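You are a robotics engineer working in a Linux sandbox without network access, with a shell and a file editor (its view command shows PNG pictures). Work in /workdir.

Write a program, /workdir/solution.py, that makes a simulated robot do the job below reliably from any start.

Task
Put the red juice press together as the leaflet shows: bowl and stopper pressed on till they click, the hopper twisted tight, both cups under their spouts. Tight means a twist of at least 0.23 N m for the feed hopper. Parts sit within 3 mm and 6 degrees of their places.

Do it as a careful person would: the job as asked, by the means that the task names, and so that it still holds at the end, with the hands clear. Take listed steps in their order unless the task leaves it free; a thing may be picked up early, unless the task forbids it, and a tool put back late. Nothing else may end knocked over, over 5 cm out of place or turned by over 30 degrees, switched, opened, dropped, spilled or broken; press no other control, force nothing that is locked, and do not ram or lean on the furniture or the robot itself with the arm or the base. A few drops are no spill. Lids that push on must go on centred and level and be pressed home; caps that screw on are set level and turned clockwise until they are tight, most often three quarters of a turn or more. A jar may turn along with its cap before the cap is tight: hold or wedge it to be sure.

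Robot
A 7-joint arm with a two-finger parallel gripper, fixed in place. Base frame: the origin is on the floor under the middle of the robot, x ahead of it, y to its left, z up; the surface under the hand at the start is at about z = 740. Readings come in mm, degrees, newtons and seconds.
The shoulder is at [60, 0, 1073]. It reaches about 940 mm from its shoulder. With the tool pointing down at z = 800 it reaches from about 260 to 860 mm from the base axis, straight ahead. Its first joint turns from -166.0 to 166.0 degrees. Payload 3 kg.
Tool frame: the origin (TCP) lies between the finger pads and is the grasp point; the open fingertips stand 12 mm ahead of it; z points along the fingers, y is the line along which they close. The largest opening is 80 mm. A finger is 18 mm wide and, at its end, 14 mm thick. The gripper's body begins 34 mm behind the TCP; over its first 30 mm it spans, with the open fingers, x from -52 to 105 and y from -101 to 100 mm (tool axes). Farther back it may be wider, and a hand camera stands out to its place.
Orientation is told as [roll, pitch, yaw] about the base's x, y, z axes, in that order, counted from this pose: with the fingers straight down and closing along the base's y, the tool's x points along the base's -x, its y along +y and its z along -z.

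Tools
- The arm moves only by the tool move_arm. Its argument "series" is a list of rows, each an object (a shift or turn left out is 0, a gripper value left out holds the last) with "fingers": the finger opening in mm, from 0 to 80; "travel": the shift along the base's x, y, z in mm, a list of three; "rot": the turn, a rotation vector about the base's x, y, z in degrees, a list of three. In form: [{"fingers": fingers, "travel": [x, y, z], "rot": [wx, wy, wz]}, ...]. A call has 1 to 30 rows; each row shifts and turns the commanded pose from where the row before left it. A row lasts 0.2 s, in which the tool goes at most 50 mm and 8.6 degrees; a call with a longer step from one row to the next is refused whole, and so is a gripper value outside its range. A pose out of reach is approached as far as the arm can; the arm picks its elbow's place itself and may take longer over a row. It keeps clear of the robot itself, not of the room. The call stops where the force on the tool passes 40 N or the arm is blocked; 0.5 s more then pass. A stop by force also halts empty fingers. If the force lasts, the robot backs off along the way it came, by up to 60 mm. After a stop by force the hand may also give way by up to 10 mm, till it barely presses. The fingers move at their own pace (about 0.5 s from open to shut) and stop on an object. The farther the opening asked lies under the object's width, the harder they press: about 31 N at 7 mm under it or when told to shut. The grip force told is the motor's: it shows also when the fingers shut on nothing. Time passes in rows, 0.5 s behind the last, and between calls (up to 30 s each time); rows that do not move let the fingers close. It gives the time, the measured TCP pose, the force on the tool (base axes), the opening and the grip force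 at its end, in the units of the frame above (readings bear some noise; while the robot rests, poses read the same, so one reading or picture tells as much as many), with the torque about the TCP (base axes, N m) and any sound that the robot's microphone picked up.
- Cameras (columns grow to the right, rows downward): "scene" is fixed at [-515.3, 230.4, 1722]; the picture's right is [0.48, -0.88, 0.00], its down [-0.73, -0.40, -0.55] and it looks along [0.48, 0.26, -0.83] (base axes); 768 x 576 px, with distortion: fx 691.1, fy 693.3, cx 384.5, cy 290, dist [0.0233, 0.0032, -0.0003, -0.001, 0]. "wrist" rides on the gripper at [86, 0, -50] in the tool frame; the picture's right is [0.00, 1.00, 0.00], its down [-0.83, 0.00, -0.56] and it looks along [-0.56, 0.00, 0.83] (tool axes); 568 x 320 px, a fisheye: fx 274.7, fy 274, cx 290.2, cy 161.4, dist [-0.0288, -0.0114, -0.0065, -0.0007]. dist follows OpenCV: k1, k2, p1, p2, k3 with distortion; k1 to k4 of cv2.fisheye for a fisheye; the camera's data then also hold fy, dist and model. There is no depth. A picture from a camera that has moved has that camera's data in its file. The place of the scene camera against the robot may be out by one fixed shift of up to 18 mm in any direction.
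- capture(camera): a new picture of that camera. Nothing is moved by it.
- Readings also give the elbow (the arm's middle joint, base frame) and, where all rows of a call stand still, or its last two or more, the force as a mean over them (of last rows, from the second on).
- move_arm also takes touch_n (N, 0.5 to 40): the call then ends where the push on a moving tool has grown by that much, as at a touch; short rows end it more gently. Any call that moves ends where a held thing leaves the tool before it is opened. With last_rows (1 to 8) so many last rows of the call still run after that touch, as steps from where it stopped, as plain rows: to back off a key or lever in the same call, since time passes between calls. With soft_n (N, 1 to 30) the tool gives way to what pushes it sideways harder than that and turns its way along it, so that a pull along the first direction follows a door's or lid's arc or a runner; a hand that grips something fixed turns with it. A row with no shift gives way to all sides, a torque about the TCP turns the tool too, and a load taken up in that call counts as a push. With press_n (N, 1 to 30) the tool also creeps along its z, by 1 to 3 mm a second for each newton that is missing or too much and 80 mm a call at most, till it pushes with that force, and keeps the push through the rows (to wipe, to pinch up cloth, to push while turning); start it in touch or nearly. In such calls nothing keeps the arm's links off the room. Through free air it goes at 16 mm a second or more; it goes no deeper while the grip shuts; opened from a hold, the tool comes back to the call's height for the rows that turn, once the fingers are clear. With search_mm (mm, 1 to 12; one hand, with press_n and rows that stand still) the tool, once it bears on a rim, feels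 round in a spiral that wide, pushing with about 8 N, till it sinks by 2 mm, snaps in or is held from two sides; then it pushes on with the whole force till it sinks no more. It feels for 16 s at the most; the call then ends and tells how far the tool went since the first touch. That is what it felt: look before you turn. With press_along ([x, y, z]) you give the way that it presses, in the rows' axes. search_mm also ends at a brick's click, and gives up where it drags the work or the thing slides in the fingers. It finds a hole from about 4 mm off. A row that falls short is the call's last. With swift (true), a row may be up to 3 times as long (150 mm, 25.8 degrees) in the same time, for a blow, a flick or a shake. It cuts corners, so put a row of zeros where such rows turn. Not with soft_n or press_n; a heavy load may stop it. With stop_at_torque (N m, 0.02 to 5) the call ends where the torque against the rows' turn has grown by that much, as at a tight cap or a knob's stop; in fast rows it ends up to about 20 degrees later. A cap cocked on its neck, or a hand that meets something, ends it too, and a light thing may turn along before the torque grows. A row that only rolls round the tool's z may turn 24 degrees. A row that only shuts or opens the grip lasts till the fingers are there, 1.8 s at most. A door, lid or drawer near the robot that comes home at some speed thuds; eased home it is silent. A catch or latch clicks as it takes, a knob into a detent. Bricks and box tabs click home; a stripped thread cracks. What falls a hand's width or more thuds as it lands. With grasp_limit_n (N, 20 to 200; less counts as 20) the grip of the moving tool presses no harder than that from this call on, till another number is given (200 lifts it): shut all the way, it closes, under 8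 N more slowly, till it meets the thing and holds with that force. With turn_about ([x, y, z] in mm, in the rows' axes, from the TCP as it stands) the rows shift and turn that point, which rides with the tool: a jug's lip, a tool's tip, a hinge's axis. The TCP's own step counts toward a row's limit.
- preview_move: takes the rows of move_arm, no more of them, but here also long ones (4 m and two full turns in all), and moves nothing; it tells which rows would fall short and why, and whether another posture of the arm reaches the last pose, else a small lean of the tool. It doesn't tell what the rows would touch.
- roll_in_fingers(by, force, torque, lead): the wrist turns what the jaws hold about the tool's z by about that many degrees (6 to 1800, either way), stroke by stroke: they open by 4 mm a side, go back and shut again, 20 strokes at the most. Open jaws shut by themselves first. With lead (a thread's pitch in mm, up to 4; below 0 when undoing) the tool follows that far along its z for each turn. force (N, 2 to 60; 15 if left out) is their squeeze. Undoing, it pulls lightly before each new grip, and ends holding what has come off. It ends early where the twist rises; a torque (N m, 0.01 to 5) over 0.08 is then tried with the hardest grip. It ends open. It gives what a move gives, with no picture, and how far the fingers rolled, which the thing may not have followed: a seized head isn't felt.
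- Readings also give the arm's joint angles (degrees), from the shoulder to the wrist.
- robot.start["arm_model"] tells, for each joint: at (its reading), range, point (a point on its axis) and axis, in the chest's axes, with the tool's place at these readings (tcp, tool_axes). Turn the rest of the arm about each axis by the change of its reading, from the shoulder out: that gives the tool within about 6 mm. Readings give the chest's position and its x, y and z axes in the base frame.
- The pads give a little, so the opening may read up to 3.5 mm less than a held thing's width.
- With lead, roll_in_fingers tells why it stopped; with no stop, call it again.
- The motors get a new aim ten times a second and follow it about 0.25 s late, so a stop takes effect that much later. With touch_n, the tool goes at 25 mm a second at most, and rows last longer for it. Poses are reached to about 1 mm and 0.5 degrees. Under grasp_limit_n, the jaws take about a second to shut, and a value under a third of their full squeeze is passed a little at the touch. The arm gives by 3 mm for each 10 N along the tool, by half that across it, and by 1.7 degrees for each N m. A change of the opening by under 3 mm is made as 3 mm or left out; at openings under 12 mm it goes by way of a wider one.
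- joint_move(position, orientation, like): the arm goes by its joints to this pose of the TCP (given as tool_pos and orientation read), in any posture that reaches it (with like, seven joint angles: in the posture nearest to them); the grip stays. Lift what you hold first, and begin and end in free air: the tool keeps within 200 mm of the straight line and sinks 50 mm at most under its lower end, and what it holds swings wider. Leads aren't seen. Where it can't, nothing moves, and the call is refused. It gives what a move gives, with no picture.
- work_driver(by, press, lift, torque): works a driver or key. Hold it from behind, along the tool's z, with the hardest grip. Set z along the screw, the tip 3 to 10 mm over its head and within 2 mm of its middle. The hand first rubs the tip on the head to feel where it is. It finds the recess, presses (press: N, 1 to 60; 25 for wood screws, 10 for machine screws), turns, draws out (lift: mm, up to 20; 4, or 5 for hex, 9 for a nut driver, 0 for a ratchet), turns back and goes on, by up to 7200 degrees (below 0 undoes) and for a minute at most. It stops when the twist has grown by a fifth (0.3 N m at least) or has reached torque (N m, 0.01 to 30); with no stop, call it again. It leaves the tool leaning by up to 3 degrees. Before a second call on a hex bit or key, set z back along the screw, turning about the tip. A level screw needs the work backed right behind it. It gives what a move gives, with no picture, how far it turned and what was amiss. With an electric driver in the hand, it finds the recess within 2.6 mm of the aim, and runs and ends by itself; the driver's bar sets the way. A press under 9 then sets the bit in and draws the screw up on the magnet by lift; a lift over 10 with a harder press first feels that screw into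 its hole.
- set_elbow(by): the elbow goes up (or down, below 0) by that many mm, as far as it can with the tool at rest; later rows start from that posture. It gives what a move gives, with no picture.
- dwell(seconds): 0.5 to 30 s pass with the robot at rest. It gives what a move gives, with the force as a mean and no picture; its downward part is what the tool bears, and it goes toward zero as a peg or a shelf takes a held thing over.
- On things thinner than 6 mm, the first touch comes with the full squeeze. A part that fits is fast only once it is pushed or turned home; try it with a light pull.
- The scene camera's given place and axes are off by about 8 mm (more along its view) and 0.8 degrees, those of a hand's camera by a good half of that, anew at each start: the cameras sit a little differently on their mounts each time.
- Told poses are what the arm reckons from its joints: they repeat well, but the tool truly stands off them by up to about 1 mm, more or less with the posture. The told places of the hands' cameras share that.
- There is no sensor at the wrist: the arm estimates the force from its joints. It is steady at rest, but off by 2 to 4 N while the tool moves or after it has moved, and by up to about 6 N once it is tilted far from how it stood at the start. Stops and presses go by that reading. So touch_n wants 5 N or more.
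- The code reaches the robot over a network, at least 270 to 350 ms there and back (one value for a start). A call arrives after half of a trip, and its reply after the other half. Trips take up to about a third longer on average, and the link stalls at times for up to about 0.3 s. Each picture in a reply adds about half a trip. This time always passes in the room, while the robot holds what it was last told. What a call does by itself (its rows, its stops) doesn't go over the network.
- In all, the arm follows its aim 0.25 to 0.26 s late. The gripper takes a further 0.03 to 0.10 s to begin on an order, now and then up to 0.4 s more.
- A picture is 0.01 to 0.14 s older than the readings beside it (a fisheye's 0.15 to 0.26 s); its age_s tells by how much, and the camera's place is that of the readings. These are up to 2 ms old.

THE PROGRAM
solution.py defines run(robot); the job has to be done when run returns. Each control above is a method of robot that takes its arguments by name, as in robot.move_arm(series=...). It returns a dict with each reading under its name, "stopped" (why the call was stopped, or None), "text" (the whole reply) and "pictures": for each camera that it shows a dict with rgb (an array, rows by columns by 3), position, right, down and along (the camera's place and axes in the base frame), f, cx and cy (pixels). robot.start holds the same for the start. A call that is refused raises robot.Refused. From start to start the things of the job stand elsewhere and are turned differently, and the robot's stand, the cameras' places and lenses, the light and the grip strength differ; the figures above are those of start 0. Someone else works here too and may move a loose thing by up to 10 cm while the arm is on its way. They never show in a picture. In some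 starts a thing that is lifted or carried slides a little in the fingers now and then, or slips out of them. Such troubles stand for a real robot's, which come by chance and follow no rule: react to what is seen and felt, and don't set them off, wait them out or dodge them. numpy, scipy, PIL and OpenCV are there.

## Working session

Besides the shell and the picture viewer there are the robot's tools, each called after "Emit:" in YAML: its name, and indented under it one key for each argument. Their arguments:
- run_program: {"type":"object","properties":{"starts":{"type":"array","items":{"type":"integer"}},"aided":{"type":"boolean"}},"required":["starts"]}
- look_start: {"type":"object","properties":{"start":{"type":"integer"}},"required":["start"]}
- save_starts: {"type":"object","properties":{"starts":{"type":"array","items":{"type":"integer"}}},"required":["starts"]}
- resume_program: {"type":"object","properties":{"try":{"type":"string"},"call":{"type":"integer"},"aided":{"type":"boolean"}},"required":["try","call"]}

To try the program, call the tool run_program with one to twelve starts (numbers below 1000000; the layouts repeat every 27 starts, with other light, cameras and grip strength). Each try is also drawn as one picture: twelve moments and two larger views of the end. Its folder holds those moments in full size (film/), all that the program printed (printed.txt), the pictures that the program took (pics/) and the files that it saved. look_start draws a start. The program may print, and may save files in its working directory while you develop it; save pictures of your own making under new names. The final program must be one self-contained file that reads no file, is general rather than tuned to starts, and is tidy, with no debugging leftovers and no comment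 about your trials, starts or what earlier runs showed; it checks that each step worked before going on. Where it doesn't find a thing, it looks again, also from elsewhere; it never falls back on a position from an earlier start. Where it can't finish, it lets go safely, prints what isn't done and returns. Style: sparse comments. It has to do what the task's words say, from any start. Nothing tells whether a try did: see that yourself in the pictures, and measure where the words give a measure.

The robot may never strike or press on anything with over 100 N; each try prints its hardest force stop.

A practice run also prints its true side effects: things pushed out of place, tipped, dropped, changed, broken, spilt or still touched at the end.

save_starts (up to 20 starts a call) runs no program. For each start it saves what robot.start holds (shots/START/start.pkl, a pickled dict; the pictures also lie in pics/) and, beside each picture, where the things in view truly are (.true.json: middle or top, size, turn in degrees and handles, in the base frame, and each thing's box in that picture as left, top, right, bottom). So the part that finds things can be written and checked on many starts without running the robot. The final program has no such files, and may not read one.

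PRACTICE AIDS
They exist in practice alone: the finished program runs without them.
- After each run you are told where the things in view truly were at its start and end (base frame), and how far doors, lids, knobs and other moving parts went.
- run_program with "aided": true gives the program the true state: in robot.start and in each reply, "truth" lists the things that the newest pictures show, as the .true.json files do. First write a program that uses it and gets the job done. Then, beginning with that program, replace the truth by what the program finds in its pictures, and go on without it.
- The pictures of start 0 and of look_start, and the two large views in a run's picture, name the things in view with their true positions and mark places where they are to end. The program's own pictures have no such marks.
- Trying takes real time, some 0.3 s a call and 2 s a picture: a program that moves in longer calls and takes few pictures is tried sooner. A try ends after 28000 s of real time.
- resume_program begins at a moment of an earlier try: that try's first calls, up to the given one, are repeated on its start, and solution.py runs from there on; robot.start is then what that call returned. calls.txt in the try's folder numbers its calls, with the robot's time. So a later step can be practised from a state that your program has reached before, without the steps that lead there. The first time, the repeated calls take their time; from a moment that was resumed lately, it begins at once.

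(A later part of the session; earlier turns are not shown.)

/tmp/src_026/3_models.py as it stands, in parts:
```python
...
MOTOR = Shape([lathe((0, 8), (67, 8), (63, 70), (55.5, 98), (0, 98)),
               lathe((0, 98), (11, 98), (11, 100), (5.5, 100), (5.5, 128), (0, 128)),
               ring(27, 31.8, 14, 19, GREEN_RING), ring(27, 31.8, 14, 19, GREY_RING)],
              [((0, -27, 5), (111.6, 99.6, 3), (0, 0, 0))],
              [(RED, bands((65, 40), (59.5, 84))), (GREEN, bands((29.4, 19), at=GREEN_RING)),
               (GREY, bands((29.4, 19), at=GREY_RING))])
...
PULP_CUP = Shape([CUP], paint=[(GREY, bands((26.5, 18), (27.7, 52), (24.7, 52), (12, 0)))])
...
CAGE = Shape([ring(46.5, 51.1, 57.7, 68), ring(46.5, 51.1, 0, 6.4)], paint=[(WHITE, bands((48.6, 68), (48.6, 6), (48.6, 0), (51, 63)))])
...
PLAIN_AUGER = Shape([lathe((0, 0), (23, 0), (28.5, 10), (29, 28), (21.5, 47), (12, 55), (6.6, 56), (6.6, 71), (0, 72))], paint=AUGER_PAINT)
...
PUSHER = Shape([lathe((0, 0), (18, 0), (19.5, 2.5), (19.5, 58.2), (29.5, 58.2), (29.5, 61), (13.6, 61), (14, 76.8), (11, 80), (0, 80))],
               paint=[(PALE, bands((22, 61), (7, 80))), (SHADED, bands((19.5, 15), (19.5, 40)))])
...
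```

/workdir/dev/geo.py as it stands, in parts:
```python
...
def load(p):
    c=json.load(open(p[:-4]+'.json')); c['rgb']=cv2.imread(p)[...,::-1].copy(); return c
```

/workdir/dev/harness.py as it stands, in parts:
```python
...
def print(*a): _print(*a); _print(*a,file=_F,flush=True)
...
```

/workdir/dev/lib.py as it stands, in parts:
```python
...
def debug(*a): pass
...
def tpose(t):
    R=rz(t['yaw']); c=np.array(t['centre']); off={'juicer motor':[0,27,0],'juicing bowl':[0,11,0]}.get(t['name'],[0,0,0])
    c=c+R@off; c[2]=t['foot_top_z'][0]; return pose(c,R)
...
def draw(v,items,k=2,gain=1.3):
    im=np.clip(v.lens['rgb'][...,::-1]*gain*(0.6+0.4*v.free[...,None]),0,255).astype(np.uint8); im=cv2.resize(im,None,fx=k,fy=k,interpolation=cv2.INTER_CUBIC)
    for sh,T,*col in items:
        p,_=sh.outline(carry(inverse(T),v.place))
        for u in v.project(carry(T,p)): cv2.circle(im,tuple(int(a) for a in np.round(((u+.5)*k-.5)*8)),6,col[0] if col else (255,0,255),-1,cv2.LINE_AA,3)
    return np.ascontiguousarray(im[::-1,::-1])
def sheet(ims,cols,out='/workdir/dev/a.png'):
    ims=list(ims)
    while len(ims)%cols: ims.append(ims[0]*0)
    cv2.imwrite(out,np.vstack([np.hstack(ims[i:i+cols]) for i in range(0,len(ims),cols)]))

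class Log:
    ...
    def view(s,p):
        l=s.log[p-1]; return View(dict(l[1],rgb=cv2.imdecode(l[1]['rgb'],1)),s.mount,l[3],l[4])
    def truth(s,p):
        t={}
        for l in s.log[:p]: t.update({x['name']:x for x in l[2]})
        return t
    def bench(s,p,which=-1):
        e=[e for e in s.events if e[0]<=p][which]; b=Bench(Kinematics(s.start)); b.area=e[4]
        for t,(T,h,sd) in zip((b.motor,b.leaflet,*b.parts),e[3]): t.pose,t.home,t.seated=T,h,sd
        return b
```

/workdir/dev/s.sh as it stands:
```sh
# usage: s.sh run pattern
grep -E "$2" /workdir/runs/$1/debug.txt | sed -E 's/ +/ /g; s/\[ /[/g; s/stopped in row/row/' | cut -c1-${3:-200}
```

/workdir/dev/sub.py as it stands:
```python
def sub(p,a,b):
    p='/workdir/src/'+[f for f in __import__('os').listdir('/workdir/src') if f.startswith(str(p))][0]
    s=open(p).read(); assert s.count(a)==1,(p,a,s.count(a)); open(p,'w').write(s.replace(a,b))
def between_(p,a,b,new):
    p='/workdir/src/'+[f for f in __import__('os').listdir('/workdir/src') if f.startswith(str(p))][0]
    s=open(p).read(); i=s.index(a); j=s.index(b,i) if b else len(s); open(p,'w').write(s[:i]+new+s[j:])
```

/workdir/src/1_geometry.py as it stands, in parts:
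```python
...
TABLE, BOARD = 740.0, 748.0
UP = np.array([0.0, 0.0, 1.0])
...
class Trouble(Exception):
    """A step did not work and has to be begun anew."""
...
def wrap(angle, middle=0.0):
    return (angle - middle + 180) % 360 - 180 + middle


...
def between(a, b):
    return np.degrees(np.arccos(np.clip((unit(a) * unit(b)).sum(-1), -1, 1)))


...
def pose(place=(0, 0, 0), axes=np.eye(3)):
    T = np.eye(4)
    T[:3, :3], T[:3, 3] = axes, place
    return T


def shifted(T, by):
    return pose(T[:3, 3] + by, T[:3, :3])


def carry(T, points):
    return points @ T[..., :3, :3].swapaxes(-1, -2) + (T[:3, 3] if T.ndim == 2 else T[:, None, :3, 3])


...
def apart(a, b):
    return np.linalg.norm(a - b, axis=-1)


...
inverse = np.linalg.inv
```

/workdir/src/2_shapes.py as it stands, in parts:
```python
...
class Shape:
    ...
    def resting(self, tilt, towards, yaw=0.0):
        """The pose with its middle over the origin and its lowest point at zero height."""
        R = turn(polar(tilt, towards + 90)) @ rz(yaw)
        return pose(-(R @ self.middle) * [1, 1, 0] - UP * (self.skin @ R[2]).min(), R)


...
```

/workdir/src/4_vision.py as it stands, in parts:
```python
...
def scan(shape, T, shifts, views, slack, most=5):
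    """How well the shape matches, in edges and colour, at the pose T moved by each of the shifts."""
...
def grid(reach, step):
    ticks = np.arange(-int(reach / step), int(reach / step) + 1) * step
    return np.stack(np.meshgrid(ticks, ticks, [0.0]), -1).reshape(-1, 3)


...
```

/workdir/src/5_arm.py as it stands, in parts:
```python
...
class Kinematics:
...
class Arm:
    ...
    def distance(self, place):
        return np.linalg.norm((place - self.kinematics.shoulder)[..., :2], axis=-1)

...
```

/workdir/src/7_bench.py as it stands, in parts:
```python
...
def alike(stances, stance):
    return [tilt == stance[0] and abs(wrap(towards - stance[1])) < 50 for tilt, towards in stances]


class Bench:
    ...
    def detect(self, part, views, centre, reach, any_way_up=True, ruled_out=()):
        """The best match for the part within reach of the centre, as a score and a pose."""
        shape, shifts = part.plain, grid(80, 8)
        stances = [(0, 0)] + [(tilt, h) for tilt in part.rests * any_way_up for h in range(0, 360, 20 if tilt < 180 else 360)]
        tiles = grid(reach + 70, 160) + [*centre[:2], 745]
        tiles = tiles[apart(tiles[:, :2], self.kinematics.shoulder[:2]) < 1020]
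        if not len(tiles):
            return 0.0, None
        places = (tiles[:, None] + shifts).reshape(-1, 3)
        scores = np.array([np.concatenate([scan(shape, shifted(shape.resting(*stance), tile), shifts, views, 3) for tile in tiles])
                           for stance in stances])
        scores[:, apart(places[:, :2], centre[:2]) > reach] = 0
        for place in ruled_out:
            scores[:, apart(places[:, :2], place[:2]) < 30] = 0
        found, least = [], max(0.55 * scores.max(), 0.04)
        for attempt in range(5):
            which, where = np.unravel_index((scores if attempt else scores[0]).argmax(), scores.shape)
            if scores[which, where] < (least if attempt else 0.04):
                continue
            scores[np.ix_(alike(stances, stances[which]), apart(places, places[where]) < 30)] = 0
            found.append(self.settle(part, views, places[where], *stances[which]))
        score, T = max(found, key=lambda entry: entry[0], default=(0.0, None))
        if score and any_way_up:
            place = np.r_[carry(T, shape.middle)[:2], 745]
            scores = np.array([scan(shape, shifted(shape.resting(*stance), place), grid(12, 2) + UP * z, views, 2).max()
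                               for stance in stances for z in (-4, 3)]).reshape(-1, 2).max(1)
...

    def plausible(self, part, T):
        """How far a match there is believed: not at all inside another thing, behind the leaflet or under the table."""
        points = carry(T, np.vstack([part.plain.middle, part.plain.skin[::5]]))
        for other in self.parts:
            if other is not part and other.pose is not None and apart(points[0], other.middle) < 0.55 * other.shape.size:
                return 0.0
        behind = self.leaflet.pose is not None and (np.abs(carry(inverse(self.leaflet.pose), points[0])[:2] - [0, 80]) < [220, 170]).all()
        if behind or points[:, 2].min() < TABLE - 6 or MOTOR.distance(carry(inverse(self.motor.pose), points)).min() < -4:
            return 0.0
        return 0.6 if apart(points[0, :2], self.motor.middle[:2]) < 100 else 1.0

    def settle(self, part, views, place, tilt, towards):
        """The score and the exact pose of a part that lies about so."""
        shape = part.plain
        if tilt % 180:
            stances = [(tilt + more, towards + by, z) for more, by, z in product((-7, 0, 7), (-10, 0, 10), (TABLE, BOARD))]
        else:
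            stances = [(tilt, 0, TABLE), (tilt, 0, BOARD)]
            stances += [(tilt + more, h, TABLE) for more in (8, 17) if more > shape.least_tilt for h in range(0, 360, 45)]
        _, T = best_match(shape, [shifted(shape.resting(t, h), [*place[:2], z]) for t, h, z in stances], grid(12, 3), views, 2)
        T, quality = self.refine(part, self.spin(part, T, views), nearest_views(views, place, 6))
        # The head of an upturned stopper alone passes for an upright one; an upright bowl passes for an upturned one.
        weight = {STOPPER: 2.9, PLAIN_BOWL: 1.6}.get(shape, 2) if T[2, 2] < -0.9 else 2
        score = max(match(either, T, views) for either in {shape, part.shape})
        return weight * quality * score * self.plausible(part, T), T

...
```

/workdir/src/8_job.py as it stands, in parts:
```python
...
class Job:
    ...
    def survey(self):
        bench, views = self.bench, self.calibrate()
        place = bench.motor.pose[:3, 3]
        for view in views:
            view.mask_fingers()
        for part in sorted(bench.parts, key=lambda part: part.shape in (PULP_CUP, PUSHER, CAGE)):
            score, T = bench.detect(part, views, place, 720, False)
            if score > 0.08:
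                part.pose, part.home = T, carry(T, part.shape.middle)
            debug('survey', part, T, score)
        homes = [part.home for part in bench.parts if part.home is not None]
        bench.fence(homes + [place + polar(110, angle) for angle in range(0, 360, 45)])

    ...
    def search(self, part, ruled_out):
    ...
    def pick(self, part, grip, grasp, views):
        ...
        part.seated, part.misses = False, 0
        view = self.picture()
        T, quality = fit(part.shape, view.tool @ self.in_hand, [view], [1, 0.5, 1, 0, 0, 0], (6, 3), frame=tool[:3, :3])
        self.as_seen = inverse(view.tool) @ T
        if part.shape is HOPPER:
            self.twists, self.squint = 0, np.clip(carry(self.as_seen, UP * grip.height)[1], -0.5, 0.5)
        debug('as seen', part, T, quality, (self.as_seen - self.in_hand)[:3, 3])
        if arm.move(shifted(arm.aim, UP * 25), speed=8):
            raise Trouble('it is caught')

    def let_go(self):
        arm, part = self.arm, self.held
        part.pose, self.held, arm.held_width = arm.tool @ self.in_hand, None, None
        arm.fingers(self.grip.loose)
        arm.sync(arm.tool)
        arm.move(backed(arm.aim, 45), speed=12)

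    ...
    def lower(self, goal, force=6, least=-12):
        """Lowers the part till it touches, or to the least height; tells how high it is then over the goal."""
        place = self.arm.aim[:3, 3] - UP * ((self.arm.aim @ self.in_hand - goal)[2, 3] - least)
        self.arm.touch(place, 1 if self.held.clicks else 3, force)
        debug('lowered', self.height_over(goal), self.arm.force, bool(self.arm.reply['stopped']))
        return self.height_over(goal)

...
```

View /workdir/dev/a.png

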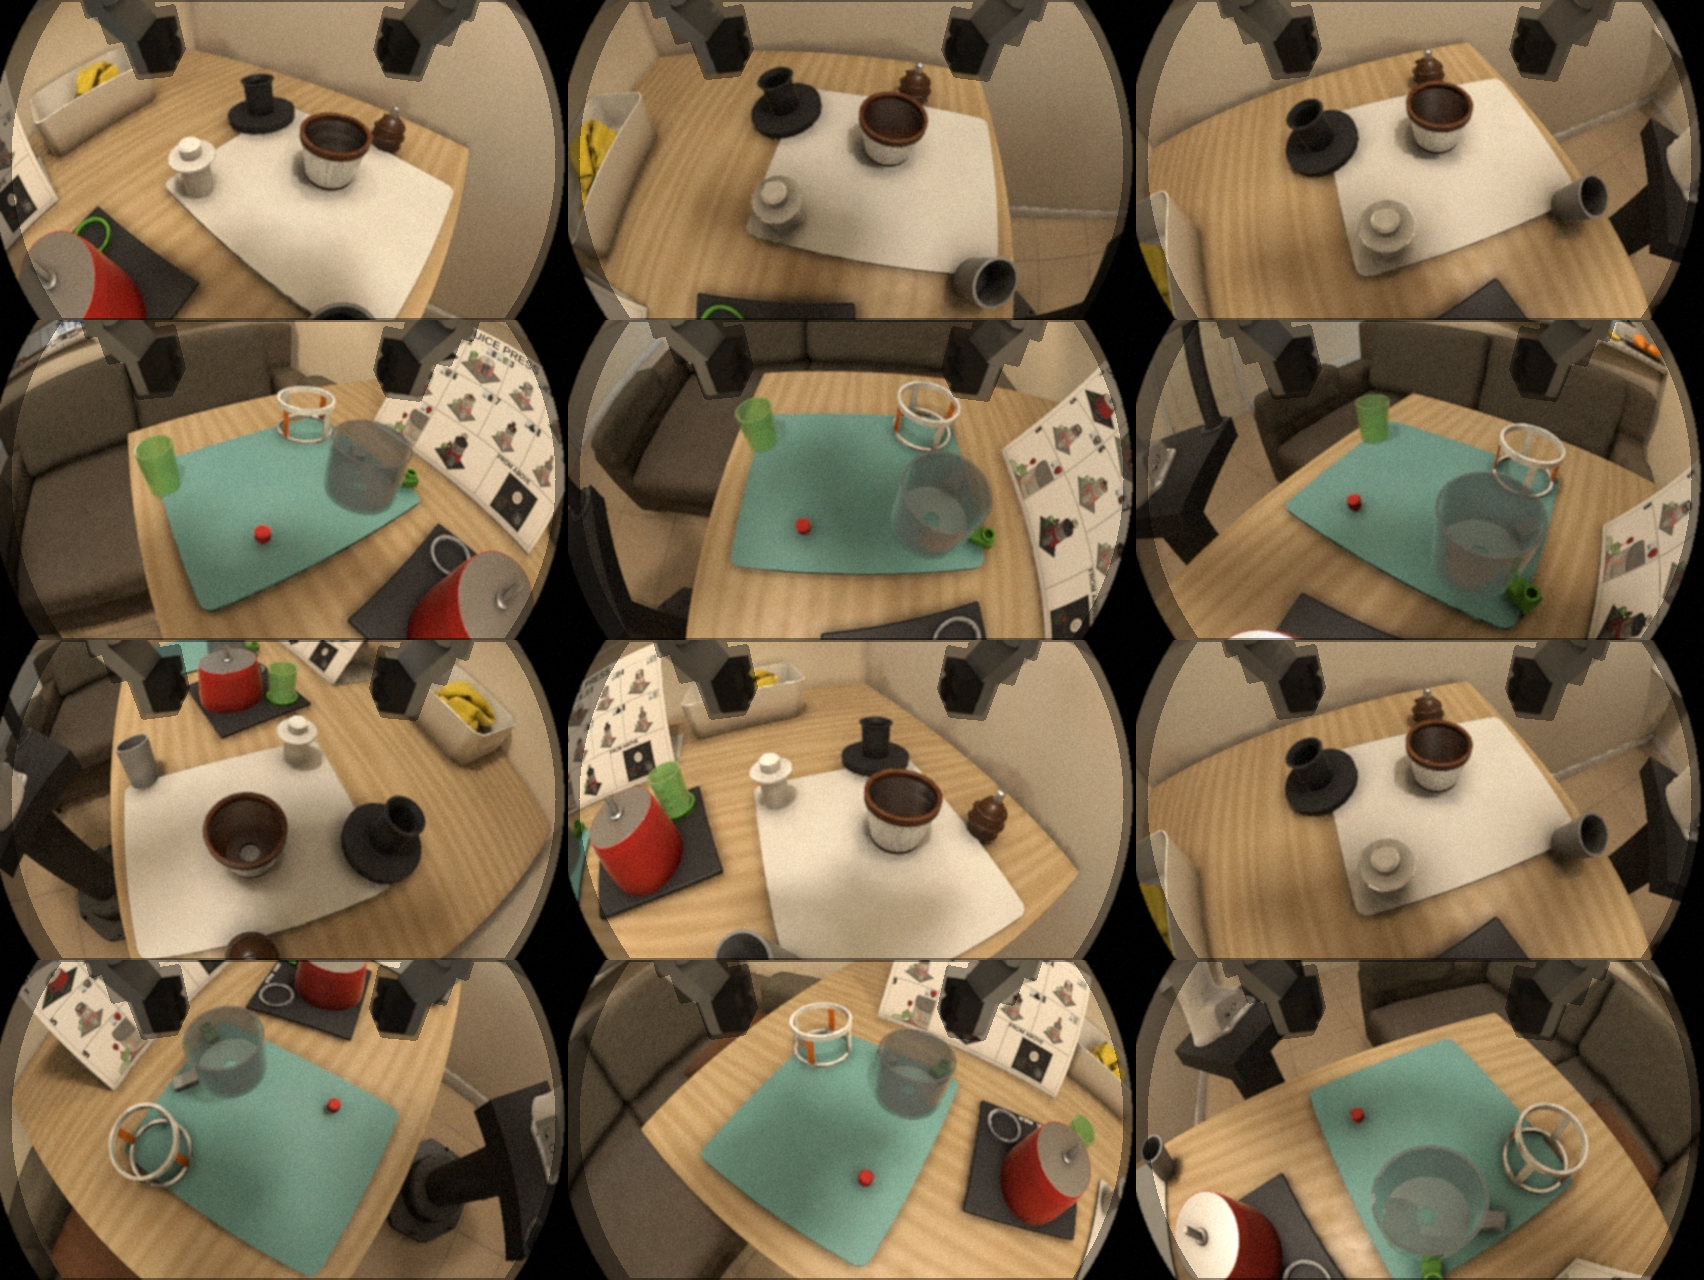

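```bash
cd /workdir; cat > dev/t33.py <<'E'
import json,glob,numpy as np,collections
D=collections.defaultdict(list)
for d in sorted(glob.glob('/workdir/shots/*')):
    t={}
    for f in glob.glob(d+'/**/*.true.json',recursive=True):
        j=json.load(open(f)); j=j if isinstance(j,list) else j.get('things',j)
        for x in j: t[x['name']]=x
    for n,x in t.items():
        c=np.array(x.get('centre',x.get('middle'))); m=np.array(t['juicer motor']['centre'])
        D[n].append((np.hypot(*c[:2]),(c[0]+c[1])/2**.5,(c[1]-c[0])/2**.5,x.get('tilt',0),np.hypot(*(c-m)[:2])))
for n,v in D.items():
    v=np.array(v); print(f'{n:24}',len(v),'min',v.min(0).round(),'max',v.max(0).round())
E
python dev/t33.py; for f in runs/*/debug.txt; do grep -B2 -A8 "slipped out" $f | grep -E "SLIDE|slipped|search|locate|verify" | head -5 | sed -E "s/ +/ /g; s#^#$(echo $f | cut -d/ -f2) #" | cut -c1-150; done | head -90
```

```text
juicer motor             40 min [ 492.   74. -661.    0.    0.] max [805. 798. 368.   0.   0.]
juice cup                40 min [ 349.   63. -486.    0.  207.] max [669. 660. 523.  17. 447.]
pulp cup                 40 min [ 377. -196. -436.    0.  226.] max [706. 704.  10.  20. 441.]
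wiper cage               40 min [ 458.   29. -521.    0.  303.] max [842. 779. 636.   8. 483.]
strainer basket          40 min [ 556. -354. -567.    0.  346.] max [738. 681.  -5.   9. 522.]
auger                    40 min [ 501. -150. -590.    0.  164.] max [792. 789.  63.  10. 500.]
pusher                   40 min [ 584. -132. -714.    0.  171.] max [836. 819. 226.   0. 274.]
juicing bowl             40 min [ 677.  169. -725.    0.  230.] max [885. 808. 687.   0. 420.]
feed hopper              40 min [ 667. -302. -775.    0.  338.] max [908. 847. 115.   8. 461.]
spout stopper            40 min [ 490.  197. -739.    0.  158.] max [806. 756. 593. 180. 518.]
white draining board     24 min [ 569. -187. -600.    0.  287.] max [757. 719. 129.   0. 347.]
teal draining board      5 min [660. 578. 304.   0. 290.] max [759. 696. 412.   0. 308.]
018_start26 pulp cup: it slipped out of the fingers
018_start26  [144 p33 220s c24] search pulp cup <[425. 219.7 747.8] [0. 0. 0.] err[-0. -0.3 -0.2] tilt 0/0> 0.34
018_start26  [156 p36 236s c26] locate pulp cup <[425.1 219.7 747.5] [ 0. -0. 0.] err[ 0.1 -0.3 -0.5] tilt 0/0> 0.29
019_start26 pusher: it slipped out of the fingers
019_start26  [387 p87 654s c47] search pusher <[581.2 400.9 748.2] [ 0. -0. 0.] err[ 1.2 -0.1 0.2] tilt 0/0> 0.31
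019_start26  [396 p90 670s c48] locate pusher <[580.7 400.7 748.5] [-0. 0. 0.] err[ 0.7 -0.3 0.5] tilt 0/0> 0.32
022_start26 pusher: it slipped out of the fingers
022_start26  [286 p52 947s c20] search pusher <[578.5 400.5 748.4] [-0. 0. 0.] err[ 0.5 -0.5 0.4] tilt 0/0> 0.30
022_start26  [295 p55 963s c21] locate pusher <[578.5 400.6 748.5] [-0. 0. -0.] err[ 0.5 -0.4 0.5] tilt 0/0> 0.29
022_start26 stopper: it slipped out of the fingers
022_start26  [441 p78 1164s c31] search stopper <[110.1 783.8 747.8] [ 0. -0. -0.] err[ 1.1 0.8 -0.2] tilt 0/0> 0.47
024_start26 stopper: it slipped out of the fingers
024_start26  [540 p112 919s c63] search stopper <[485.3 315.8 748.3] [ 0. -0. -0.] err[ 0.3 -0.2 0.3] tilt 0/0> 0.37
024_start26  [549 p115 932s c64] locate stopper <[485.4 315.8 748.4] [-0. 0. 0.] err[ 0.4 -0.2 0.4] tilt 0/0> 0.17
024_start26 stopper: it slipped out of the fingers
024_start26  [1024 p173 1758s c82] search stopper None 0.00
024_start28 stopper: it slipped out of the fingers
024_start28  [859 p221 1531s c217] search stopper <[303.1 366.9 739.8] [ 0. 0. -0.] err[-0.9 0.9 -0.2] tilt 0/0> 0.48
024_start28  [868 p224 1546s c219] locate stopper <[303.1 366.4 739.8] [0. 0. 0.] err[-0.9 0.4 -0.2] tilt 0/0> 0.38
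024_start28 stopper: it slipped out of the fingers
024_start28  [1072 p257 1904s c231] search stopper <[502. 334.9 739.8] [ 0. -0. -0.] err[1. 1.9 1.8] tilt 0/90> 0.20
024_start36  SLIDE stopper 492 [ 37. -1.5 102.5] tilt 90 z 757.0
024_start36 stopper: it slipped out of the fingers
024_start36  [506 p114 874s c58] search stopper <[502.5 385.3 740.1] [ 0. -0. 0.1] err[ 0.5 0.3 -5.9] tilt 0/90> 0.26
024_start36  [515 p117 887s c59] locate stopper <[493.8 391.1 754.3] [53.2 58.3 9.3] err[ 0.4 -0.3 -0.6] tilt 79/90> 0.16
024_start36 stopper: it slipped out of the fingers
026_start1  SLIDE pusher 361 [-1.9 -1. 23.6] tilt 0 z 788.0
026_start1 pusher: it slipped out of the fingers
026_start1  [376 p88 638s c56] search pusher <[613.3 351.2 748.2] [ 0. -0. 0.] err[0.3 0.2 0.2] tilt 0/0> 0.37
026_start1  [385 p91 655s c59] locate pusher <[613. 351.1 748.1] [-0. -0. -0.] err[0. 0.1 0.1] tilt 0/0> 0.23
035_start54  SLIDE auger 282 [ 1.5 -3.8 82.6] tilt 0 z 784.0
035_start54 auger: it slipped out of the fingers
035_start54  [297 p69 521s c69] search auger <[305.3 398.3 747.8] [ 0. 0. 15.1] err[ 0.3 -0.7 -0.2] tilt 0/0> 0.30
035_start54  [306 p72 542s c73] locate auger <[305.5 398.5 747.2] [ 0. 0. 108.4] err[ 0.5 -0.5 -0.8] tilt 0/0> 0.36
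035_start54 stopper: it slipped out of the fingers
035_start71 hopper: it slipped out of the fingers
035_start71  [614 p130 1074s c101] verify hopper <[ 456.2 -391.2 911.2] [ -0. 0. 136.1] err[-0.8 -0.2 -1.8] tilt 0/0> 0.41 True
035_start71  [625 p133 1092s c104] locate pusher <[ 262.3 -471.2 747.1] [-0. -0. -0.] err[-0.7 -0.2 -0.9] tilt 0/0> 0.36
042_start62  SLIDE stopper 418 [ 32.3 32. 132.3] tilt 180 z 759.0
042_start62 stopper: it slipped out of the fingers
042_start62  [432 p97 792s c88] search stopper <[248.7 614.9 740.3] [-0. 0. -0.] err[ 0.7 0.9 -7.7] tilt 0/180> 0.77
042_start62  [443 p100 812s c90] locate stopper <[248.5 614.9 769.4] [ 0. -0. -0.] err[ 0.5 0.9 -0.6] tilt 180/180> 0.87
042_start64  SLIDE auger 267 [ 0.9 -2.2 101.3] tilt 0 z 784.0
042_start64 auger: it slipped out of the fingers
042_start64  [281 p69 477s c75] search auger <[499. 338.9 747.3] [ 0. 0. -77.4] err[-0. 0.9 -0.7] tilt 0/0> 0.34
042_start64  [291 p72 500s c79] locate auger <[498.7 339.2 747.5] [ 0. -0. -82.6] err[-0.3 1.2 -0.5] tilt 0/0> 0.31
042_start98 stopper: it slipped out of the fingers
042_start98  [559 p126 956s c122] search stopper <[ 212.2 -624.1 739.9] [ 0. -0. -0.] err[-1.8 -3.1 -6.1] tilt 0/90> 0.42
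042_start98  [570 p129 976s c125] locate stopper <[ 217.3 -611.4 755.5] [ 84. -30. 0.5] err[-0.4 -0.8 -1.3] tilt 89/90> 0.35
042_start98 stopper: it slipped out of the fingers
042_start98  [631 p141 1081s c136] search stopper <[ 393.1 -448.3 739.7] [-0. 0. 0.] err[ 0.1 -1.3 -0.3] tilt 0/0> 0.00
062_start120 auger: it slipped out of the fingers
062_start120  [297 p73 504s c62] search auger <[590.7 377.2 747.4] [ 0. 0. -142.9] err[-0.3 0.2 -0.6] tilt 0/0> 0.33
062_start120  [307 p76 525s c65] locate auger <[590.4 377.1 747.8] [ -0. 0. -121.9] err[-0.6 0.1 -0.2] tilt 0/0> 0.37
062_start124 juice cup: it slipped out of the fingers
062_start124  [129 p35 226s c32] verify juice cup <[262.9 426.5 762.6] [ -4.5 -8.7 -43.1] err[ 86.9 -65.9 23.1] tilt 10/88> 0.03 False
062_start124  [141 p39 243s c36] search juice cup <[200.4 476.5 771. ] [-53.2 -68.7 3.3] err[-0.8 0.4 -2. ] tilt 87/88> 0.21
062_start124  [150 p42 260s c38] locate juice cup <[200.8 476.5 771.5] [-47.2 -73.3 -4.1] err[-0.6 0.3 -1.8] tilt 87/88> 0.20
063_start121  SLIDE juice cup 67 [-46.7 -95.9 110.2] tilt 93 z 769.0
063_start121 juice cup: it slipped out of the fingers
063_start121  [81 p24 130s c33] search juice cup <[357.8 547.5 818.6] [89.9 5. -7. ] err[-553.8 353.7 756. ] tilt 171/88> 0.05
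063_start121  [112 p34 180s c44] search juice cup <[151.8 659.8 771.3] [-119.7 76.5 44.8] err[-782.4 493.9 743.4] tilt 91/88> 0.04
063_start121  [124 p38 206s c50] search juice cup <[162.8 662.2 772.5] [-114.6 72.3 52.1] err[-774.2 494.4 744.9] tilt 91/88> 0.04
063_start130 auger: it slipped out of the fingers
063_start130  [280 p69 484s c73] search auger <[462.5 386.5 747.7] [ 0. -0. -47.4] err[ 0.5 -0.5 -0.3] tilt 0/0> 0.26
063_start130  [290 p72 506s c77] locate auger <[462.1 386.5 747.9] [ -0. 0. -129.3] err[ 0.1 -0.5 -0.1] tilt 0/0> 0.27
063_start130  SLIDE stopper 491 [ 24.5 -10.9 113.7] tilt 83 z 749.0
063_start130 stopper: it slipped out of the fingers
```

```bash
cd /workdir; cat > dev/t34.py <<'E'
import glob,re
for f in sorted(glob.glob('/workdir/runs/06*/trace.txt')):
    L=open(f).read().split('\n'); out=[]
    for i,l in enumerate(L):
        if re.search(r'\{\} \[ ?-?0\. +-?0\. +25\.\]',l):
            o=[float(re.search(r' o ([\d.]+)',x).group(1)) for x in L[i-1:i+3] if ' o ' in x]
            if len(o)==4: out.append(f'{o[0]:.0f}:{o[1]-o[0]:+.1f}'+(f'({o[2]-o[0]:+.1f},{o[3]-o[0]:+.1f})' if max(abs(o[2]-o[0]),abs(o[3]-o[0]))>0.4 else ''))
    print(f.split('/')[-2],*out)
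E
python dev/t34.py
```

```text
062_start120 56:+0.0(+0.8,+0.8) 76:+0.0 56:+0.0 77:+0.0 76:+0.0 67:+0.0 52:+0.0 13:-13.3(+20.6,+20.6) 34:+0.0 14:+0.0 48:+0.0 68:+0.0 26:+0.0 47:+0.0 17:+0.0 17:+0.0
062_start122 56:+0.0 76:+0.0 55:+0.0 76:+0.0 76:+0.0 76:+0.0 76:+0.0 66:+0.0 52:+0.0 13:+0.0 49:+0.0 69:+0.0 27:+0.0 17:+0.0 38:+0.0
062_start123 55:+0.0 75:+0.0 56:+0.0 76:+0.0 76:+0.0 67:+0.0 52:+0.0 14:+0.0 48:+0.0 68:+0.0 27:+0.0 17:-0.3
062_start124 56:+0.0 56:+0.0 76:+0.0 56:+0.0(+0.0,-56.1) 56:+0.0 56:+0.0 76:+0.0 55:+0.0 75:+0.0 75:+0.0
062_start126 55:+0.0 76:+0.0 56:+0.0 76:+0.0 76:-0.4(-0.4,-0.4) 66:+0.0 52:+0.0 13:+0.0 48:+0.0 68:+0.0 80:+0.0 26:+0.0 17:+0.0
062_start127 56:+0.0 76:+0.0 56:+0.0 76:+0.0 76:+0.0 67:+0.0 52:+0.0 52:+0.0 13:+0.0 49:+0.0 69:+0.0 27:+0.0 47:+0.0 17:+0.0
063_start121 55:+0.9(-54.6,+20.7)
063_start124 55:+0.0 75:+0.0 56:-0.3 75:+0.0 77:+0.0 67:+0.0 52:+0.0 14:+0.0 49:+0.0 69:+0.0 27:+0.0 17:+0.0
063_start128 55:+0.0 75:+0.0 56:+0.0 76:+0.0 76:+0.0 66:+0.0 51:+0.0 13:+0.0 49:+0.0 69:+0.0 27:+0.0 27:+0.0 47:+0.0 17:+0.0
063_start129 55:+0.0 75:+0.0 56:+0.0 76:+0.0 77:-0.6(-0.6,-0.6) 66:+0.0 52:+0.0 13:+0.0 49:+0.0 69:+0.0 27:+0.0 17:+0.0 38:+0.0
063_start130 56:+1.1(+1.1,+1.1) 76:+0.0 56:+0.0 76:+0.0 76:+0.0 66:+0.0 51:+0.0 14:+0.0(+0.0,-13.6) 14:+0.0 48:+0.0 68:+0.0 27:+0.0 46:+0.0 17:+0.0(-16.8,+21.3) 17:+0.0 38:+0.0 17:+0.0 17:+0.0 38:+0.0
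063_start131 56:+0.0 76:+0.0 56:+0.0 76:+0.0 76:+0.0 66:+0.0 51:+0.0 14:+0.0 48:+0.0 68:+0.0 27:+0.0 17:+0.0
063_start132 56:+0.0 76:+0.0 56:+0.0 76:+0.0 4:+0.0 76:+0.0 76:+0.0 66:+0.2 51:+0.0 14:+0.0 49:+0.0 69:+0.0 27:+0.0 47:+0.0 17:+0.0
063_start133 55:+0.0 76:+0.0
```

```bash
cd /workdir; cat > /tmp/e.py <<'E'
exec(open('/workdir/dev/sub.py').read())
sub(7,'''    return [tilt == stance[0] and abs(wrap(towards - stance[1])) < 50 for tilt, towards in stances]''',
'''    return [max(tilt, stance[0]) < 30 or (tilt == stance[0] and abs(wrap(towards - stance[1])) < 50) for tilt, towards in stances]''')
sub(7,'''        stances = [(0, 0)] + [(tilt, h) for tilt in part.rests * any_way_up for h in range(0, 360, 20 if tilt < 180 else 360)]
''','''        stances = [(0, 0)]
        if any_way_up:
            stances += [(tilt, h) for tilt in (15, *part.rests) for h in range(0, 360, {15: 60, 180: 360}.get(tilt, 20))]
''')
sub(7,'''        scores[:, apart(places[:, :2], centre[:2]) > reach] = 0
''','''        scores[:, (apart(places[:, :2], centre[:2]) > reach) | ~self.is_free(part, places + shape.middle)] = 0
''')
sub(7,'''            which, where = np.unravel_index((scores if attempt else scores[0]).argmax(), scores.shape)
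''','''            which, where = np.unravel_index((scores if attempt else scores[:1]).argmax(), scores.shape)
''')
between_(7,'''    def plausible(self, part, T):''','''    def settle(''','''    def is_free(self, part, places):
        """Where the middle of a loose part may be: not at the robot, inside another part or behind the leaflet."""
        free = np.hypot(*places[:, :2].T) > 290
        for other in self.parts:
            if other is not part and other.pose is not None:
                free &= apart(places, other.middle) > 0.55 * other.shape.size
        if self.leaflet.pose is not None:
            free &= (np.abs(carry(inverse(self.leaflet.pose), places)[:, :2] - [0, 80]) > [220, 170]).any(1)
        return free

    def plausible(self, part, T):
        """How far a match there is believed."""
        middle, skin = carry(T, part.plain.middle), carry(T, part.plain.skin[::5])
        sunk = skin[:, 2].min() < TABLE - 8 or MOTOR.distance(carry(inverse(self.motor.pose), skin)).min() < -4
        if sunk or not self.is_free(part, middle[None])[0]:
            return 0.0
        return 0.6 if apart(middle[:2], self.motor.middle[:2]) < 100 else 1.0

''')
sub(7,'''        shape = part.plain
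        if tilt % 180:''','''        shape, tilt = part.plain, tilt * (tilt > 30)
        if tilt % 180:''')
between_(8,'''        for part in sorted(bench.parts, key''','''        homes = [part.home''','''        for any_way_up, least in ((False, 0.15), (True, 0.08)):
            for part in sorted(bench.parts, key=lambda part: part.shape in (PULP_CUP, PUSHER, CAGE)):
                if part.pose is None:
                    score, T = bench.detect(part, views, place, 720, any_way_up)
                    if score > least:
                        part.pose, part.home = T, carry(T, part.shape.middle)
                    debug('survey', part, T, score)
''')
sub(8,'''            raise Trouble('it is caught')
''','''            raise Trouble('it is caught')
        if arm.reply['opening'] > arm.held_width + 0.6:
            self.lower(part.pose)
            self.let_go()
            raise Trouble('it slides in the fingers')
''')
E
python /tmp/e.py; cat > dev/t35.py <<'E'
exec(open('/workdir/dev/lib.py').read())
TN={'juice cup':'juice cup','pulp cup':'pulp cup','bowl':'juicing bowl','wiper cage':'wiper cage','strainer':'strainer basket','auger':'auger','hopper':'feed hopper','pusher':'pusher','stopper':'spout stopper'}
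for run in sys.argv[1:]:
    L=Log(run); e=[e for e in L.events if e[1][0]=='calibrated'][-1]; p=e[0]
    b=Bench(Kinematics(L.start)); b.area=e[4]; b.motor.pose,b.leaflet.pose=e[3][0][0],e[3][1][0]
    views=[L.view(k) for k in range(p-13,p+1)]; tr=L.truth(p); out=[]; t0=time.time()
    for any_way_up,least in ((False,0.15),(True,0.08)):
        for part in sorted(b.parts,key=lambda part: part.shape in (PULP_CUP,PUSHER,CAGE)):
            if part.pose is None:
                s,T=b.detect(part,views,b.motor.pose[:3,3],720,any_way_up)
                if s>least: part.pose=T
                t=tr[TN[part.name]]; err=apart(carry(T,np.array([0,-11,41.]) if part.name=='bowl' else part.shape.middle),np.array(t['centre'])) if T is not None else -1
                if s<0.15 or any_way_up or err>5: out.append(f"{part.name}{'*'*any_way_up} {s:.2f} e{err:.0f} t{between(T[:3,2],UP) if T is not None else -1:.0f}/{t['tilt']}")
    print(run,f'{time.time()-t0:.0f}s',out,flush=True)
E
(python dev/t35.py 063_start133 063_start121 063_start124 063_start128 063_start129 063_start130 063_start131 063_start132 035_start54 035_start56 035_start71 > /tmp/a.txt &  python dev/t35.py 062_start120 062_start122 062_start123 062_start126 062_start127 042_start61 042_start62 042_start64 042_start65 042_start83 042_start98 > /tmp/b.txt; wait); cat /tmp/a.txt /tmp/b.txt
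```

```text
063_start133 38s ['bowl 0.14 e2 t0/0', 'hopper 0.39 e5 t8/6', 'bowl* 0.14 e2 t0/0']
063_start121 11s []
063_start124 67s ['bowl 0.12 e1 t0/0', 'auger 0.04 e142 t19/0', 'bowl* 0.12 e1 t0/0', 'auger* 0.11 e265 t126/0']
063_start128 11s []
063_start129 11s []
063_start130 19s ['stopper 0.08 e3 t0/0', 'stopper* 0.11 e5 t97/0']
063_start131 10s []
063_start132 9s []
035_start54 10s []
035_start56 9s []
035_start71 9s ['stopper 0.42 e7 t0/180']
062_start120 21s ['stopper 0.08 e3 t0/0', 'stopper* 0.13 e6 t85/0']
062_start122 11s []
062_start123 14s []
062_start126 12s []
062_start127 11s []
042_start61 9s []
042_start62 10s []
042_start64 11s []
042_start65 10s []
042_start83 12s []
042_start98 13s ['stopper 0.43 e7 t0/180']
```

```bash
cd /workdir; sh dev/s.sh 063_start124 "auger" 170 | head -12; cat > dev/t32.py <<'E'
exec(open('/workdir/dev/lib.py').read())
L=Log('063_start124')
for p in range(2,16): print(p,L.truth(p).get('auger',{}).get('centre'),end=' ')
T=tpose(L.truth(15)['auger'])
sheet([draw(L.view(p),[(PLAIN_AUGER,T)],1) for p in (2,3,4,5,6,7,11,12,13)],3)
E
python dev/t32.py
```

```text
 [43 p15 59s c19] survey auger <[405.5 139.4 750.1] [-21.4 -8.2 -146. ] err[-79.1 -118.2 0.5] tilt 17/0> 0.05
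 [274 p70 495s c85] search auger <[492.3 265.4 747.5] [-0. 0. -161.2] err[-0.7 1.4 -0.5] tilt 0/0> 0.19
 [283 p73 534s c89] locate auger <[492.6 264.7 747.4] [0. 0. -140.5] err[-0.4 0.7 -0.6] tilt 0/0> 0.25
 [287 p74 543s c90] before grasp auger <[493. 264.5 747.5] [0. 0. -140.5] err[0. 0.5 -0.5] tilt 0/0> 0.56 0.22 [0.44 -0.22 0.1 ]
 [287 p74 543s c90] grasp auger <[492.6 264.7 747.5] [0. 0. -126.5] err[-0.4 0.7 -0.5] tilt 0/0>
 [292 p75 550s c91] as seen auger <[493.5 264.7 746.8] [-0.1 0. -126.7] err[0.6 0.7 -1.2] tilt 0/0> 0.44 [1.46 0.05 0.5 ]
 [298 p76 565s c91] inspect auger <[423.2 462.5 944.6] [0.2 0.1 28.6] err[-0.7 0.4 -1.4] tilt 0/0> 0.47 0.51 [1.64 -1.79 -0.03]
 [304 p76 581s c91] auger 0.59
 [304 p76 581s c91] inserted auger <[423.6 460.4 851.1] [0. -0.3 67.4] err[-0.5 0.3 -0.9] tilt 0/1> 0.59
 [315 p79 596s c93] on press auger <[421.8 460.3 851.2] [0.4 1.9 85.5] err[-2.2 -0.1 0.2] tilt 2/0> 0.30 0.08
 [315 p79 596s c93] on press auger <[423.7 459.5 851.2] [-0.3 2.1 165.8] err[-1.3 -0.6 0.2] tilt 1/0> 0.29 0.05
 [315 p79 596s c93] verify auger <[421.8 460.3 851.2] [0.4 1.9 85.5] err[-2.2 -0.1 0.2] tilt 2/0> 0.08 True
2 [493.0, 264.0, 784.0] 3 [493.0, 264.0, 784.0] 4 [493.0, 264.0, 784.0] 5 [493.0, 264.0, 784.0] 6 [493.0, 264.0, 784.0] 7 [493.0, 264.0, 784.0] 8 [493.0, 264.0, 784.0] 9 [493.0, 264.0, 784.0] 10 [493.0, 264.0, 784.0] 11 [493.0, 264.0, 784.0] 12 [493.0, 264.0, 784.0] 13 [493.0, 264.0, 784.0] 14 [493.0, 264.0, 784.0] 15 [493.0, 264.0, 784.0] 
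```

View /workdir/dev/a.png

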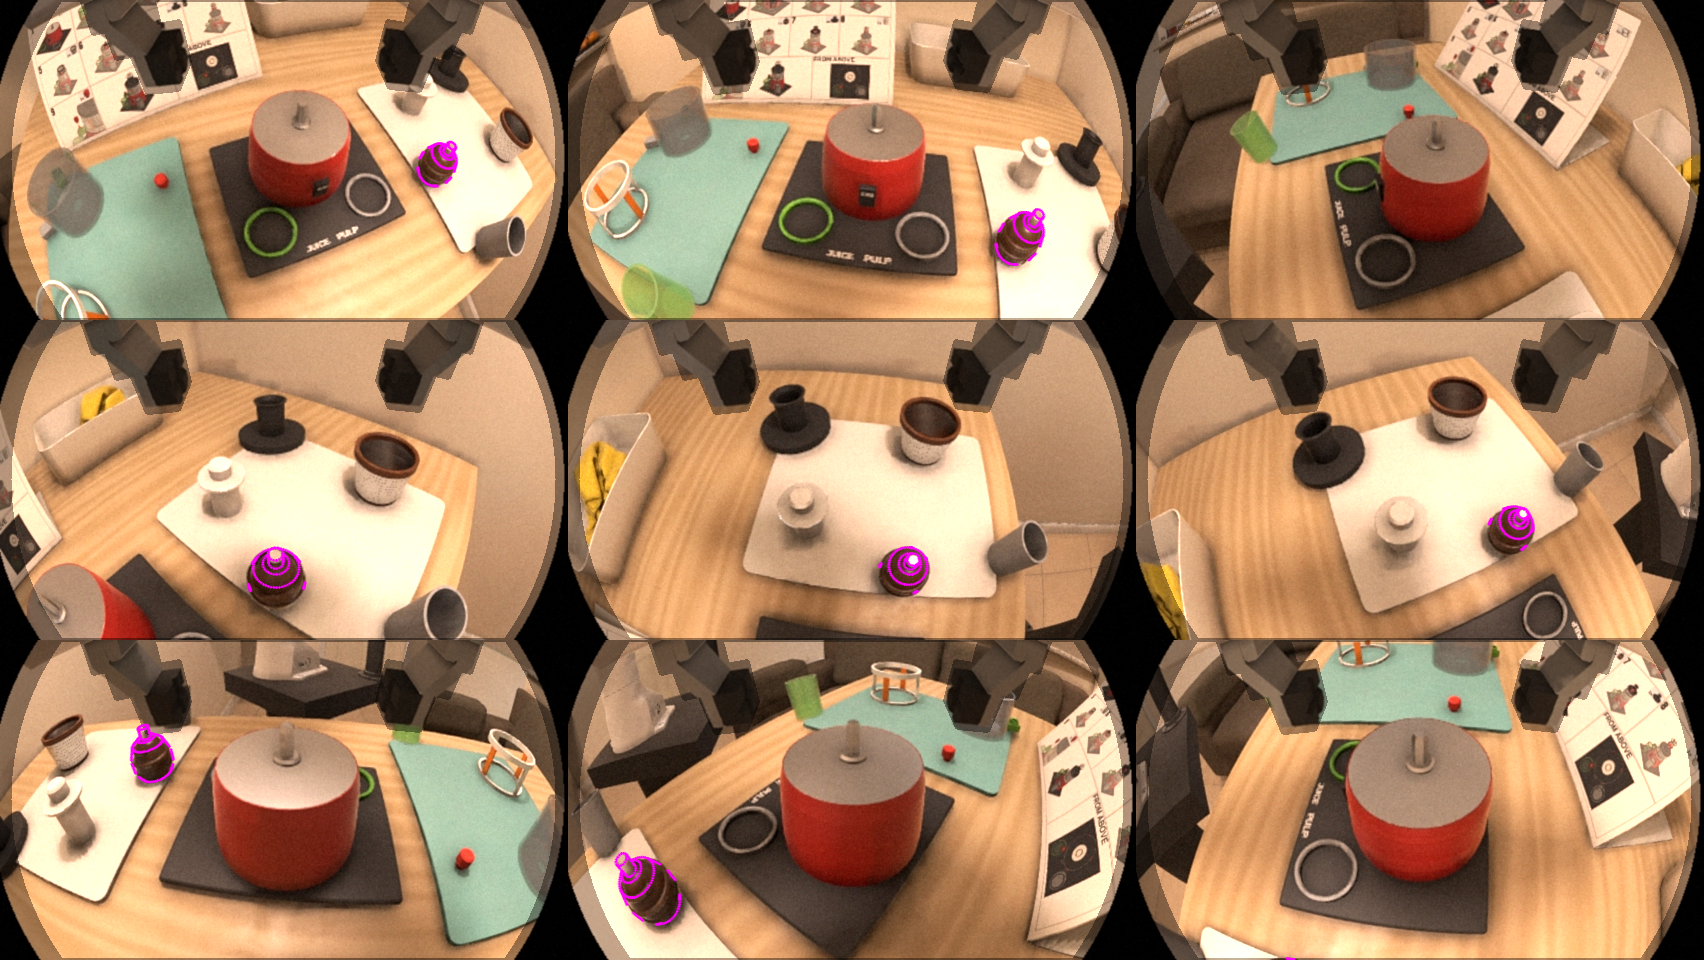

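```bash
cd /workdir; cat > dev/t36.py <<'E'
exec(open('/workdir/dev/lib.py').read())
TN={'juice cup':'juice cup','pulp cup':'pulp cup','bowl':'juicing bowl','wiper cage':'wiper cage','strainer':'strainer basket','auger':'auger','hopper':'feed hopper','pusher':'pusher','stopper':'spout stopper'}
for run in sys.argv[1:]:
    L=Log(run); e=[e for e in L.events if e[1][0]=='calibrated'][-1]; p=e[0]
    b=Bench(Kinematics(L.start)); b.area=e[4]; b.motor.pose,b.leaflet.pose=e[3][0][0],e[3][1][0]
    views=[L.view(k) for k in range(p-13,p+1)]; tr=L.truth(p); out=[]
    for part in b.parts:
        shape=part.plain; shifts=grid(80,8); centre=b.motor.pose[:3,3]
        tiles=grid(790,160)+[*centre[:2],745]; tiles=tiles[apart(tiles[:,:2],b.kinematics.shoulder[:2])<1020]
        places=(tiles[:,None]+shifts).reshape(-1,3)
        sc=np.concatenate([scan(shape,shifted(shape.resting(0,0),tile),shifts,views,3) for tile in tiles])
        sc[(apart(places[:,:2],centre[:2])>720)|~b.is_free(part,places+shape.middle)]=0
        c=tpose(tr[TN[part.name]])[:3,3]; near=apart(places[:,:2],c[:2])<14
        tv=sc[near].max(); sc[apart(places[:,:2],c[:2])<30]=0; rank=0; top=sc.max()
        while sc.max()>tv and rank<30: rank+=1; sc[apart(places,places[sc.argmax()])<30]=0
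        out.append(f'{part.name[:4]} {tv:.2f}/{top:.2f}'+(f' #{rank}' if rank else ''))
    print(run[4:],*out,sep=' | ',flush=True)
E
(python dev/t36.py 063_start133 063_start121 063_start124 063_start128 063_start129 063_start130 063_start131 063_start132 035_start54 035_start56 035_start71 > /tmp/a.txt &  python dev/t36.py 062_start120 062_start122 062_start123 062_start126 062_start127 042_start61 042_start62 042_start64 042_start65 042_start83 042_start98 > /tmp/b.txt; wait); cat /tmp/a.txt /tmp/b.txt
```

```text
start133 | juic 0.30/0.10 | pulp 0.13/0.11 | bowl 0.17/0.09 | wipe 0.23/0.14 | stra 0.30/0.10 | auge 0.22/0.14 | hopp 0.28/0.11 | push 0.25/0.13 | stop 0.35/0.13
start121 | juic 0.25/0.08 | pulp 0.24/0.12 | bowl 0.21/0.08 | wipe 0.23/0.13 | stra 0.33/0.11 | auge 0.17/0.12 | hopp 0.30/0.12 | push 0.24/0.15 | stop 0.37/0.12
start124 | juic 0.17/0.08 | pulp 0.16/0.09 | bowl 0.12/0.07 | wipe 0.22/0.09 | stra 0.25/0.11 | auge 0.09/0.11 #5 | hopp 0.23/0.09 | push 0.19/0.09 | stop 0.38/0.16
start128 | juic 0.35/0.11 | pulp 0.23/0.11 | bowl 0.17/0.06 | wipe 0.18/0.13 | stra 0.31/0.10 | auge 0.20/0.15 | hopp 0.33/0.11 | push 0.20/0.12 | stop 0.39/0.12
start129 | juic 0.21/0.10 | pulp 0.34/0.12 | bowl 0.19/0.07 | wipe 0.24/0.14 | stra 0.35/0.11 | auge 0.19/0.13 | hopp 0.35/0.11 | push 0.28/0.14 | stop 0.31/0.12
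start130 | juic 0.38/0.09 | pulp 0.23/0.14 | bowl 0.22/0.07 | wipe 0.28/0.12 | stra 0.35/0.08 | auge 0.19/0.11 | hopp 0.41/0.11 | push 0.30/0.10 | stop 0.11/0.12 #2
start131 | juic 0.16/0.08 | pulp 0.28/0.12 | bowl 0.22/0.08 | wipe 0.24/0.14 | stra 0.29/0.12 | auge 0.18/0.14 | hopp 0.29/0.11 | push 0.23/0.14 | stop 0.43/0.13
start132 | juic 0.33/0.10 | pulp 0.18/0.13 | bowl 0.23/0.12 | wipe 0.11/0.10 | stra 0.25/0.08 | auge 0.19/0.11 | hopp 0.22/0.07 | push 0.15/0.09 | stop 0.32/0.09
start54 | juic 0.30/0.08 | pulp 0.31/0.12 | bowl 0.18/0.09 | wipe 0.23/0.16 | stra 0.31/0.11 | auge 0.20/0.13 | hopp 0.34/0.10 | push 0.21/0.15 | stop 0.40/0.13
start56 | juic 0.33/0.10 | pulp 0.25/0.14 | bowl 0.18/0.09 | wipe 0.16/0.11 | stra 0.24/0.09 | auge 0.16/0.15 | hopp 0.36/0.10 | push 0.22/0.14 | stop 0.44/0.12
start71 | juic 0.25/0.07 | pulp 0.17/0.12 | bowl 0.13/0.05 | wipe 0.17/0.11 | stra 0.30/0.09 | auge 0.16/0.10 | hopp 0.32/0.09 | push 0.13/0.09 | stop 0.16/0.11
start120 | juic 0.30/0.09 | pulp 0.32/0.13 | bowl 0.15/0.08 | wipe 0.26/0.13 | stra 0.34/0.11 | auge 0.18/0.11 | hopp 0.34/0.13 | push 0.23/0.11 | stop 0.12/0.13 #1
start122 | juic 0.25/0.08 | pulp 0.23/0.12 | bowl 0.17/0.09 | wipe 0.24/0.14 | stra 0.31/0.09 | auge 0.13/0.14 #3 | hopp 0.28/0.11 | push 0.20/0.10 | stop 0.47/0.12
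start123 | juic 0.31/0.10 | pulp 0.20/0.12 | bowl 0.17/0.09 | wipe 0.20/0.12 | stra 0.18/0.09 | auge 0.23/0.16 | hopp 0.27/0.10 | push 0.21/0.13 | stop 0.33/0.15
start126 | juic 0.33/0.08 | pulp 0.21/0.13 | bowl 0.18/0.10 | wipe 0.25/0.13 | stra 0.29/0.09 | auge 0.17/0.15 | hopp 0.25/0.13 | push 0.21/0.13 | stop 0.33/0.13
start127 | juic 0.32/0.10 | pulp 0.20/0.12 | bowl 0.14/0.07 | wipe 0.18/0.15 | stra 0.34/0.11 | auge 0.21/0.12 | hopp 0.33/0.10 | push 0.26/0.13 | stop 0.32/0.12
start61 | juic 0.30/0.08 | pulp 0.29/0.11 | bowl 0.14/0.07 | wipe 0.25/0.10 | stra 0.21/0.10 | auge 0.22/0.11 | hopp 0.31/0.10 | push 0.20/0.17 | stop 0.47/0.13
start62 | juic 0.23/0.08 | pulp 0.22/0.12 | bowl 0.19/0.08 | wipe 0.26/0.15 | stra 0.33/0.12 | auge 0.24/0.14 | hopp 0.34/0.09 | push 0.28/0.13 | stop 0.42/0.11
start64 | juic 0.34/0.10 | pulp 0.20/0.12 | bowl 0.17/0.07 | wipe 0.25/0.13 | stra 0.27/0.10 | auge 0.20/0.16 | hopp 0.26/0.11 | push 0.23/0.11 | stop 0.30/0.12
start65 | juic 0.31/0.09 | pulp 0.19/0.16 | bowl 0.18/0.07 | wipe 0.21/0.12 | stra 0.32/0.11 | auge 0.22/0.16 | hopp 0.30/0.11 | push 0.23/0.13 | stop 0.41/0.12
start83 | juic 0.35/0.10 | pulp 0.25/0.13 | bowl 0.18/0.07 | wipe 0.17/0.11 | stra 0.22/0.09 | auge 0.14/0.14 #1 | hopp 0.37/0.11 | push 0.25/0.15 | stop 0.46/0.11
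start98 | juic 0.27/0.07 | pulp 0.19/0.13 | bowl 0.16/0.07 | wipe 0.18/0.14 | stra 0.30/0.09 | auge 0.18/0.12 | hopp 0.36/0.12 | push 0.15/0.12 | stop 0.17/0.14
```

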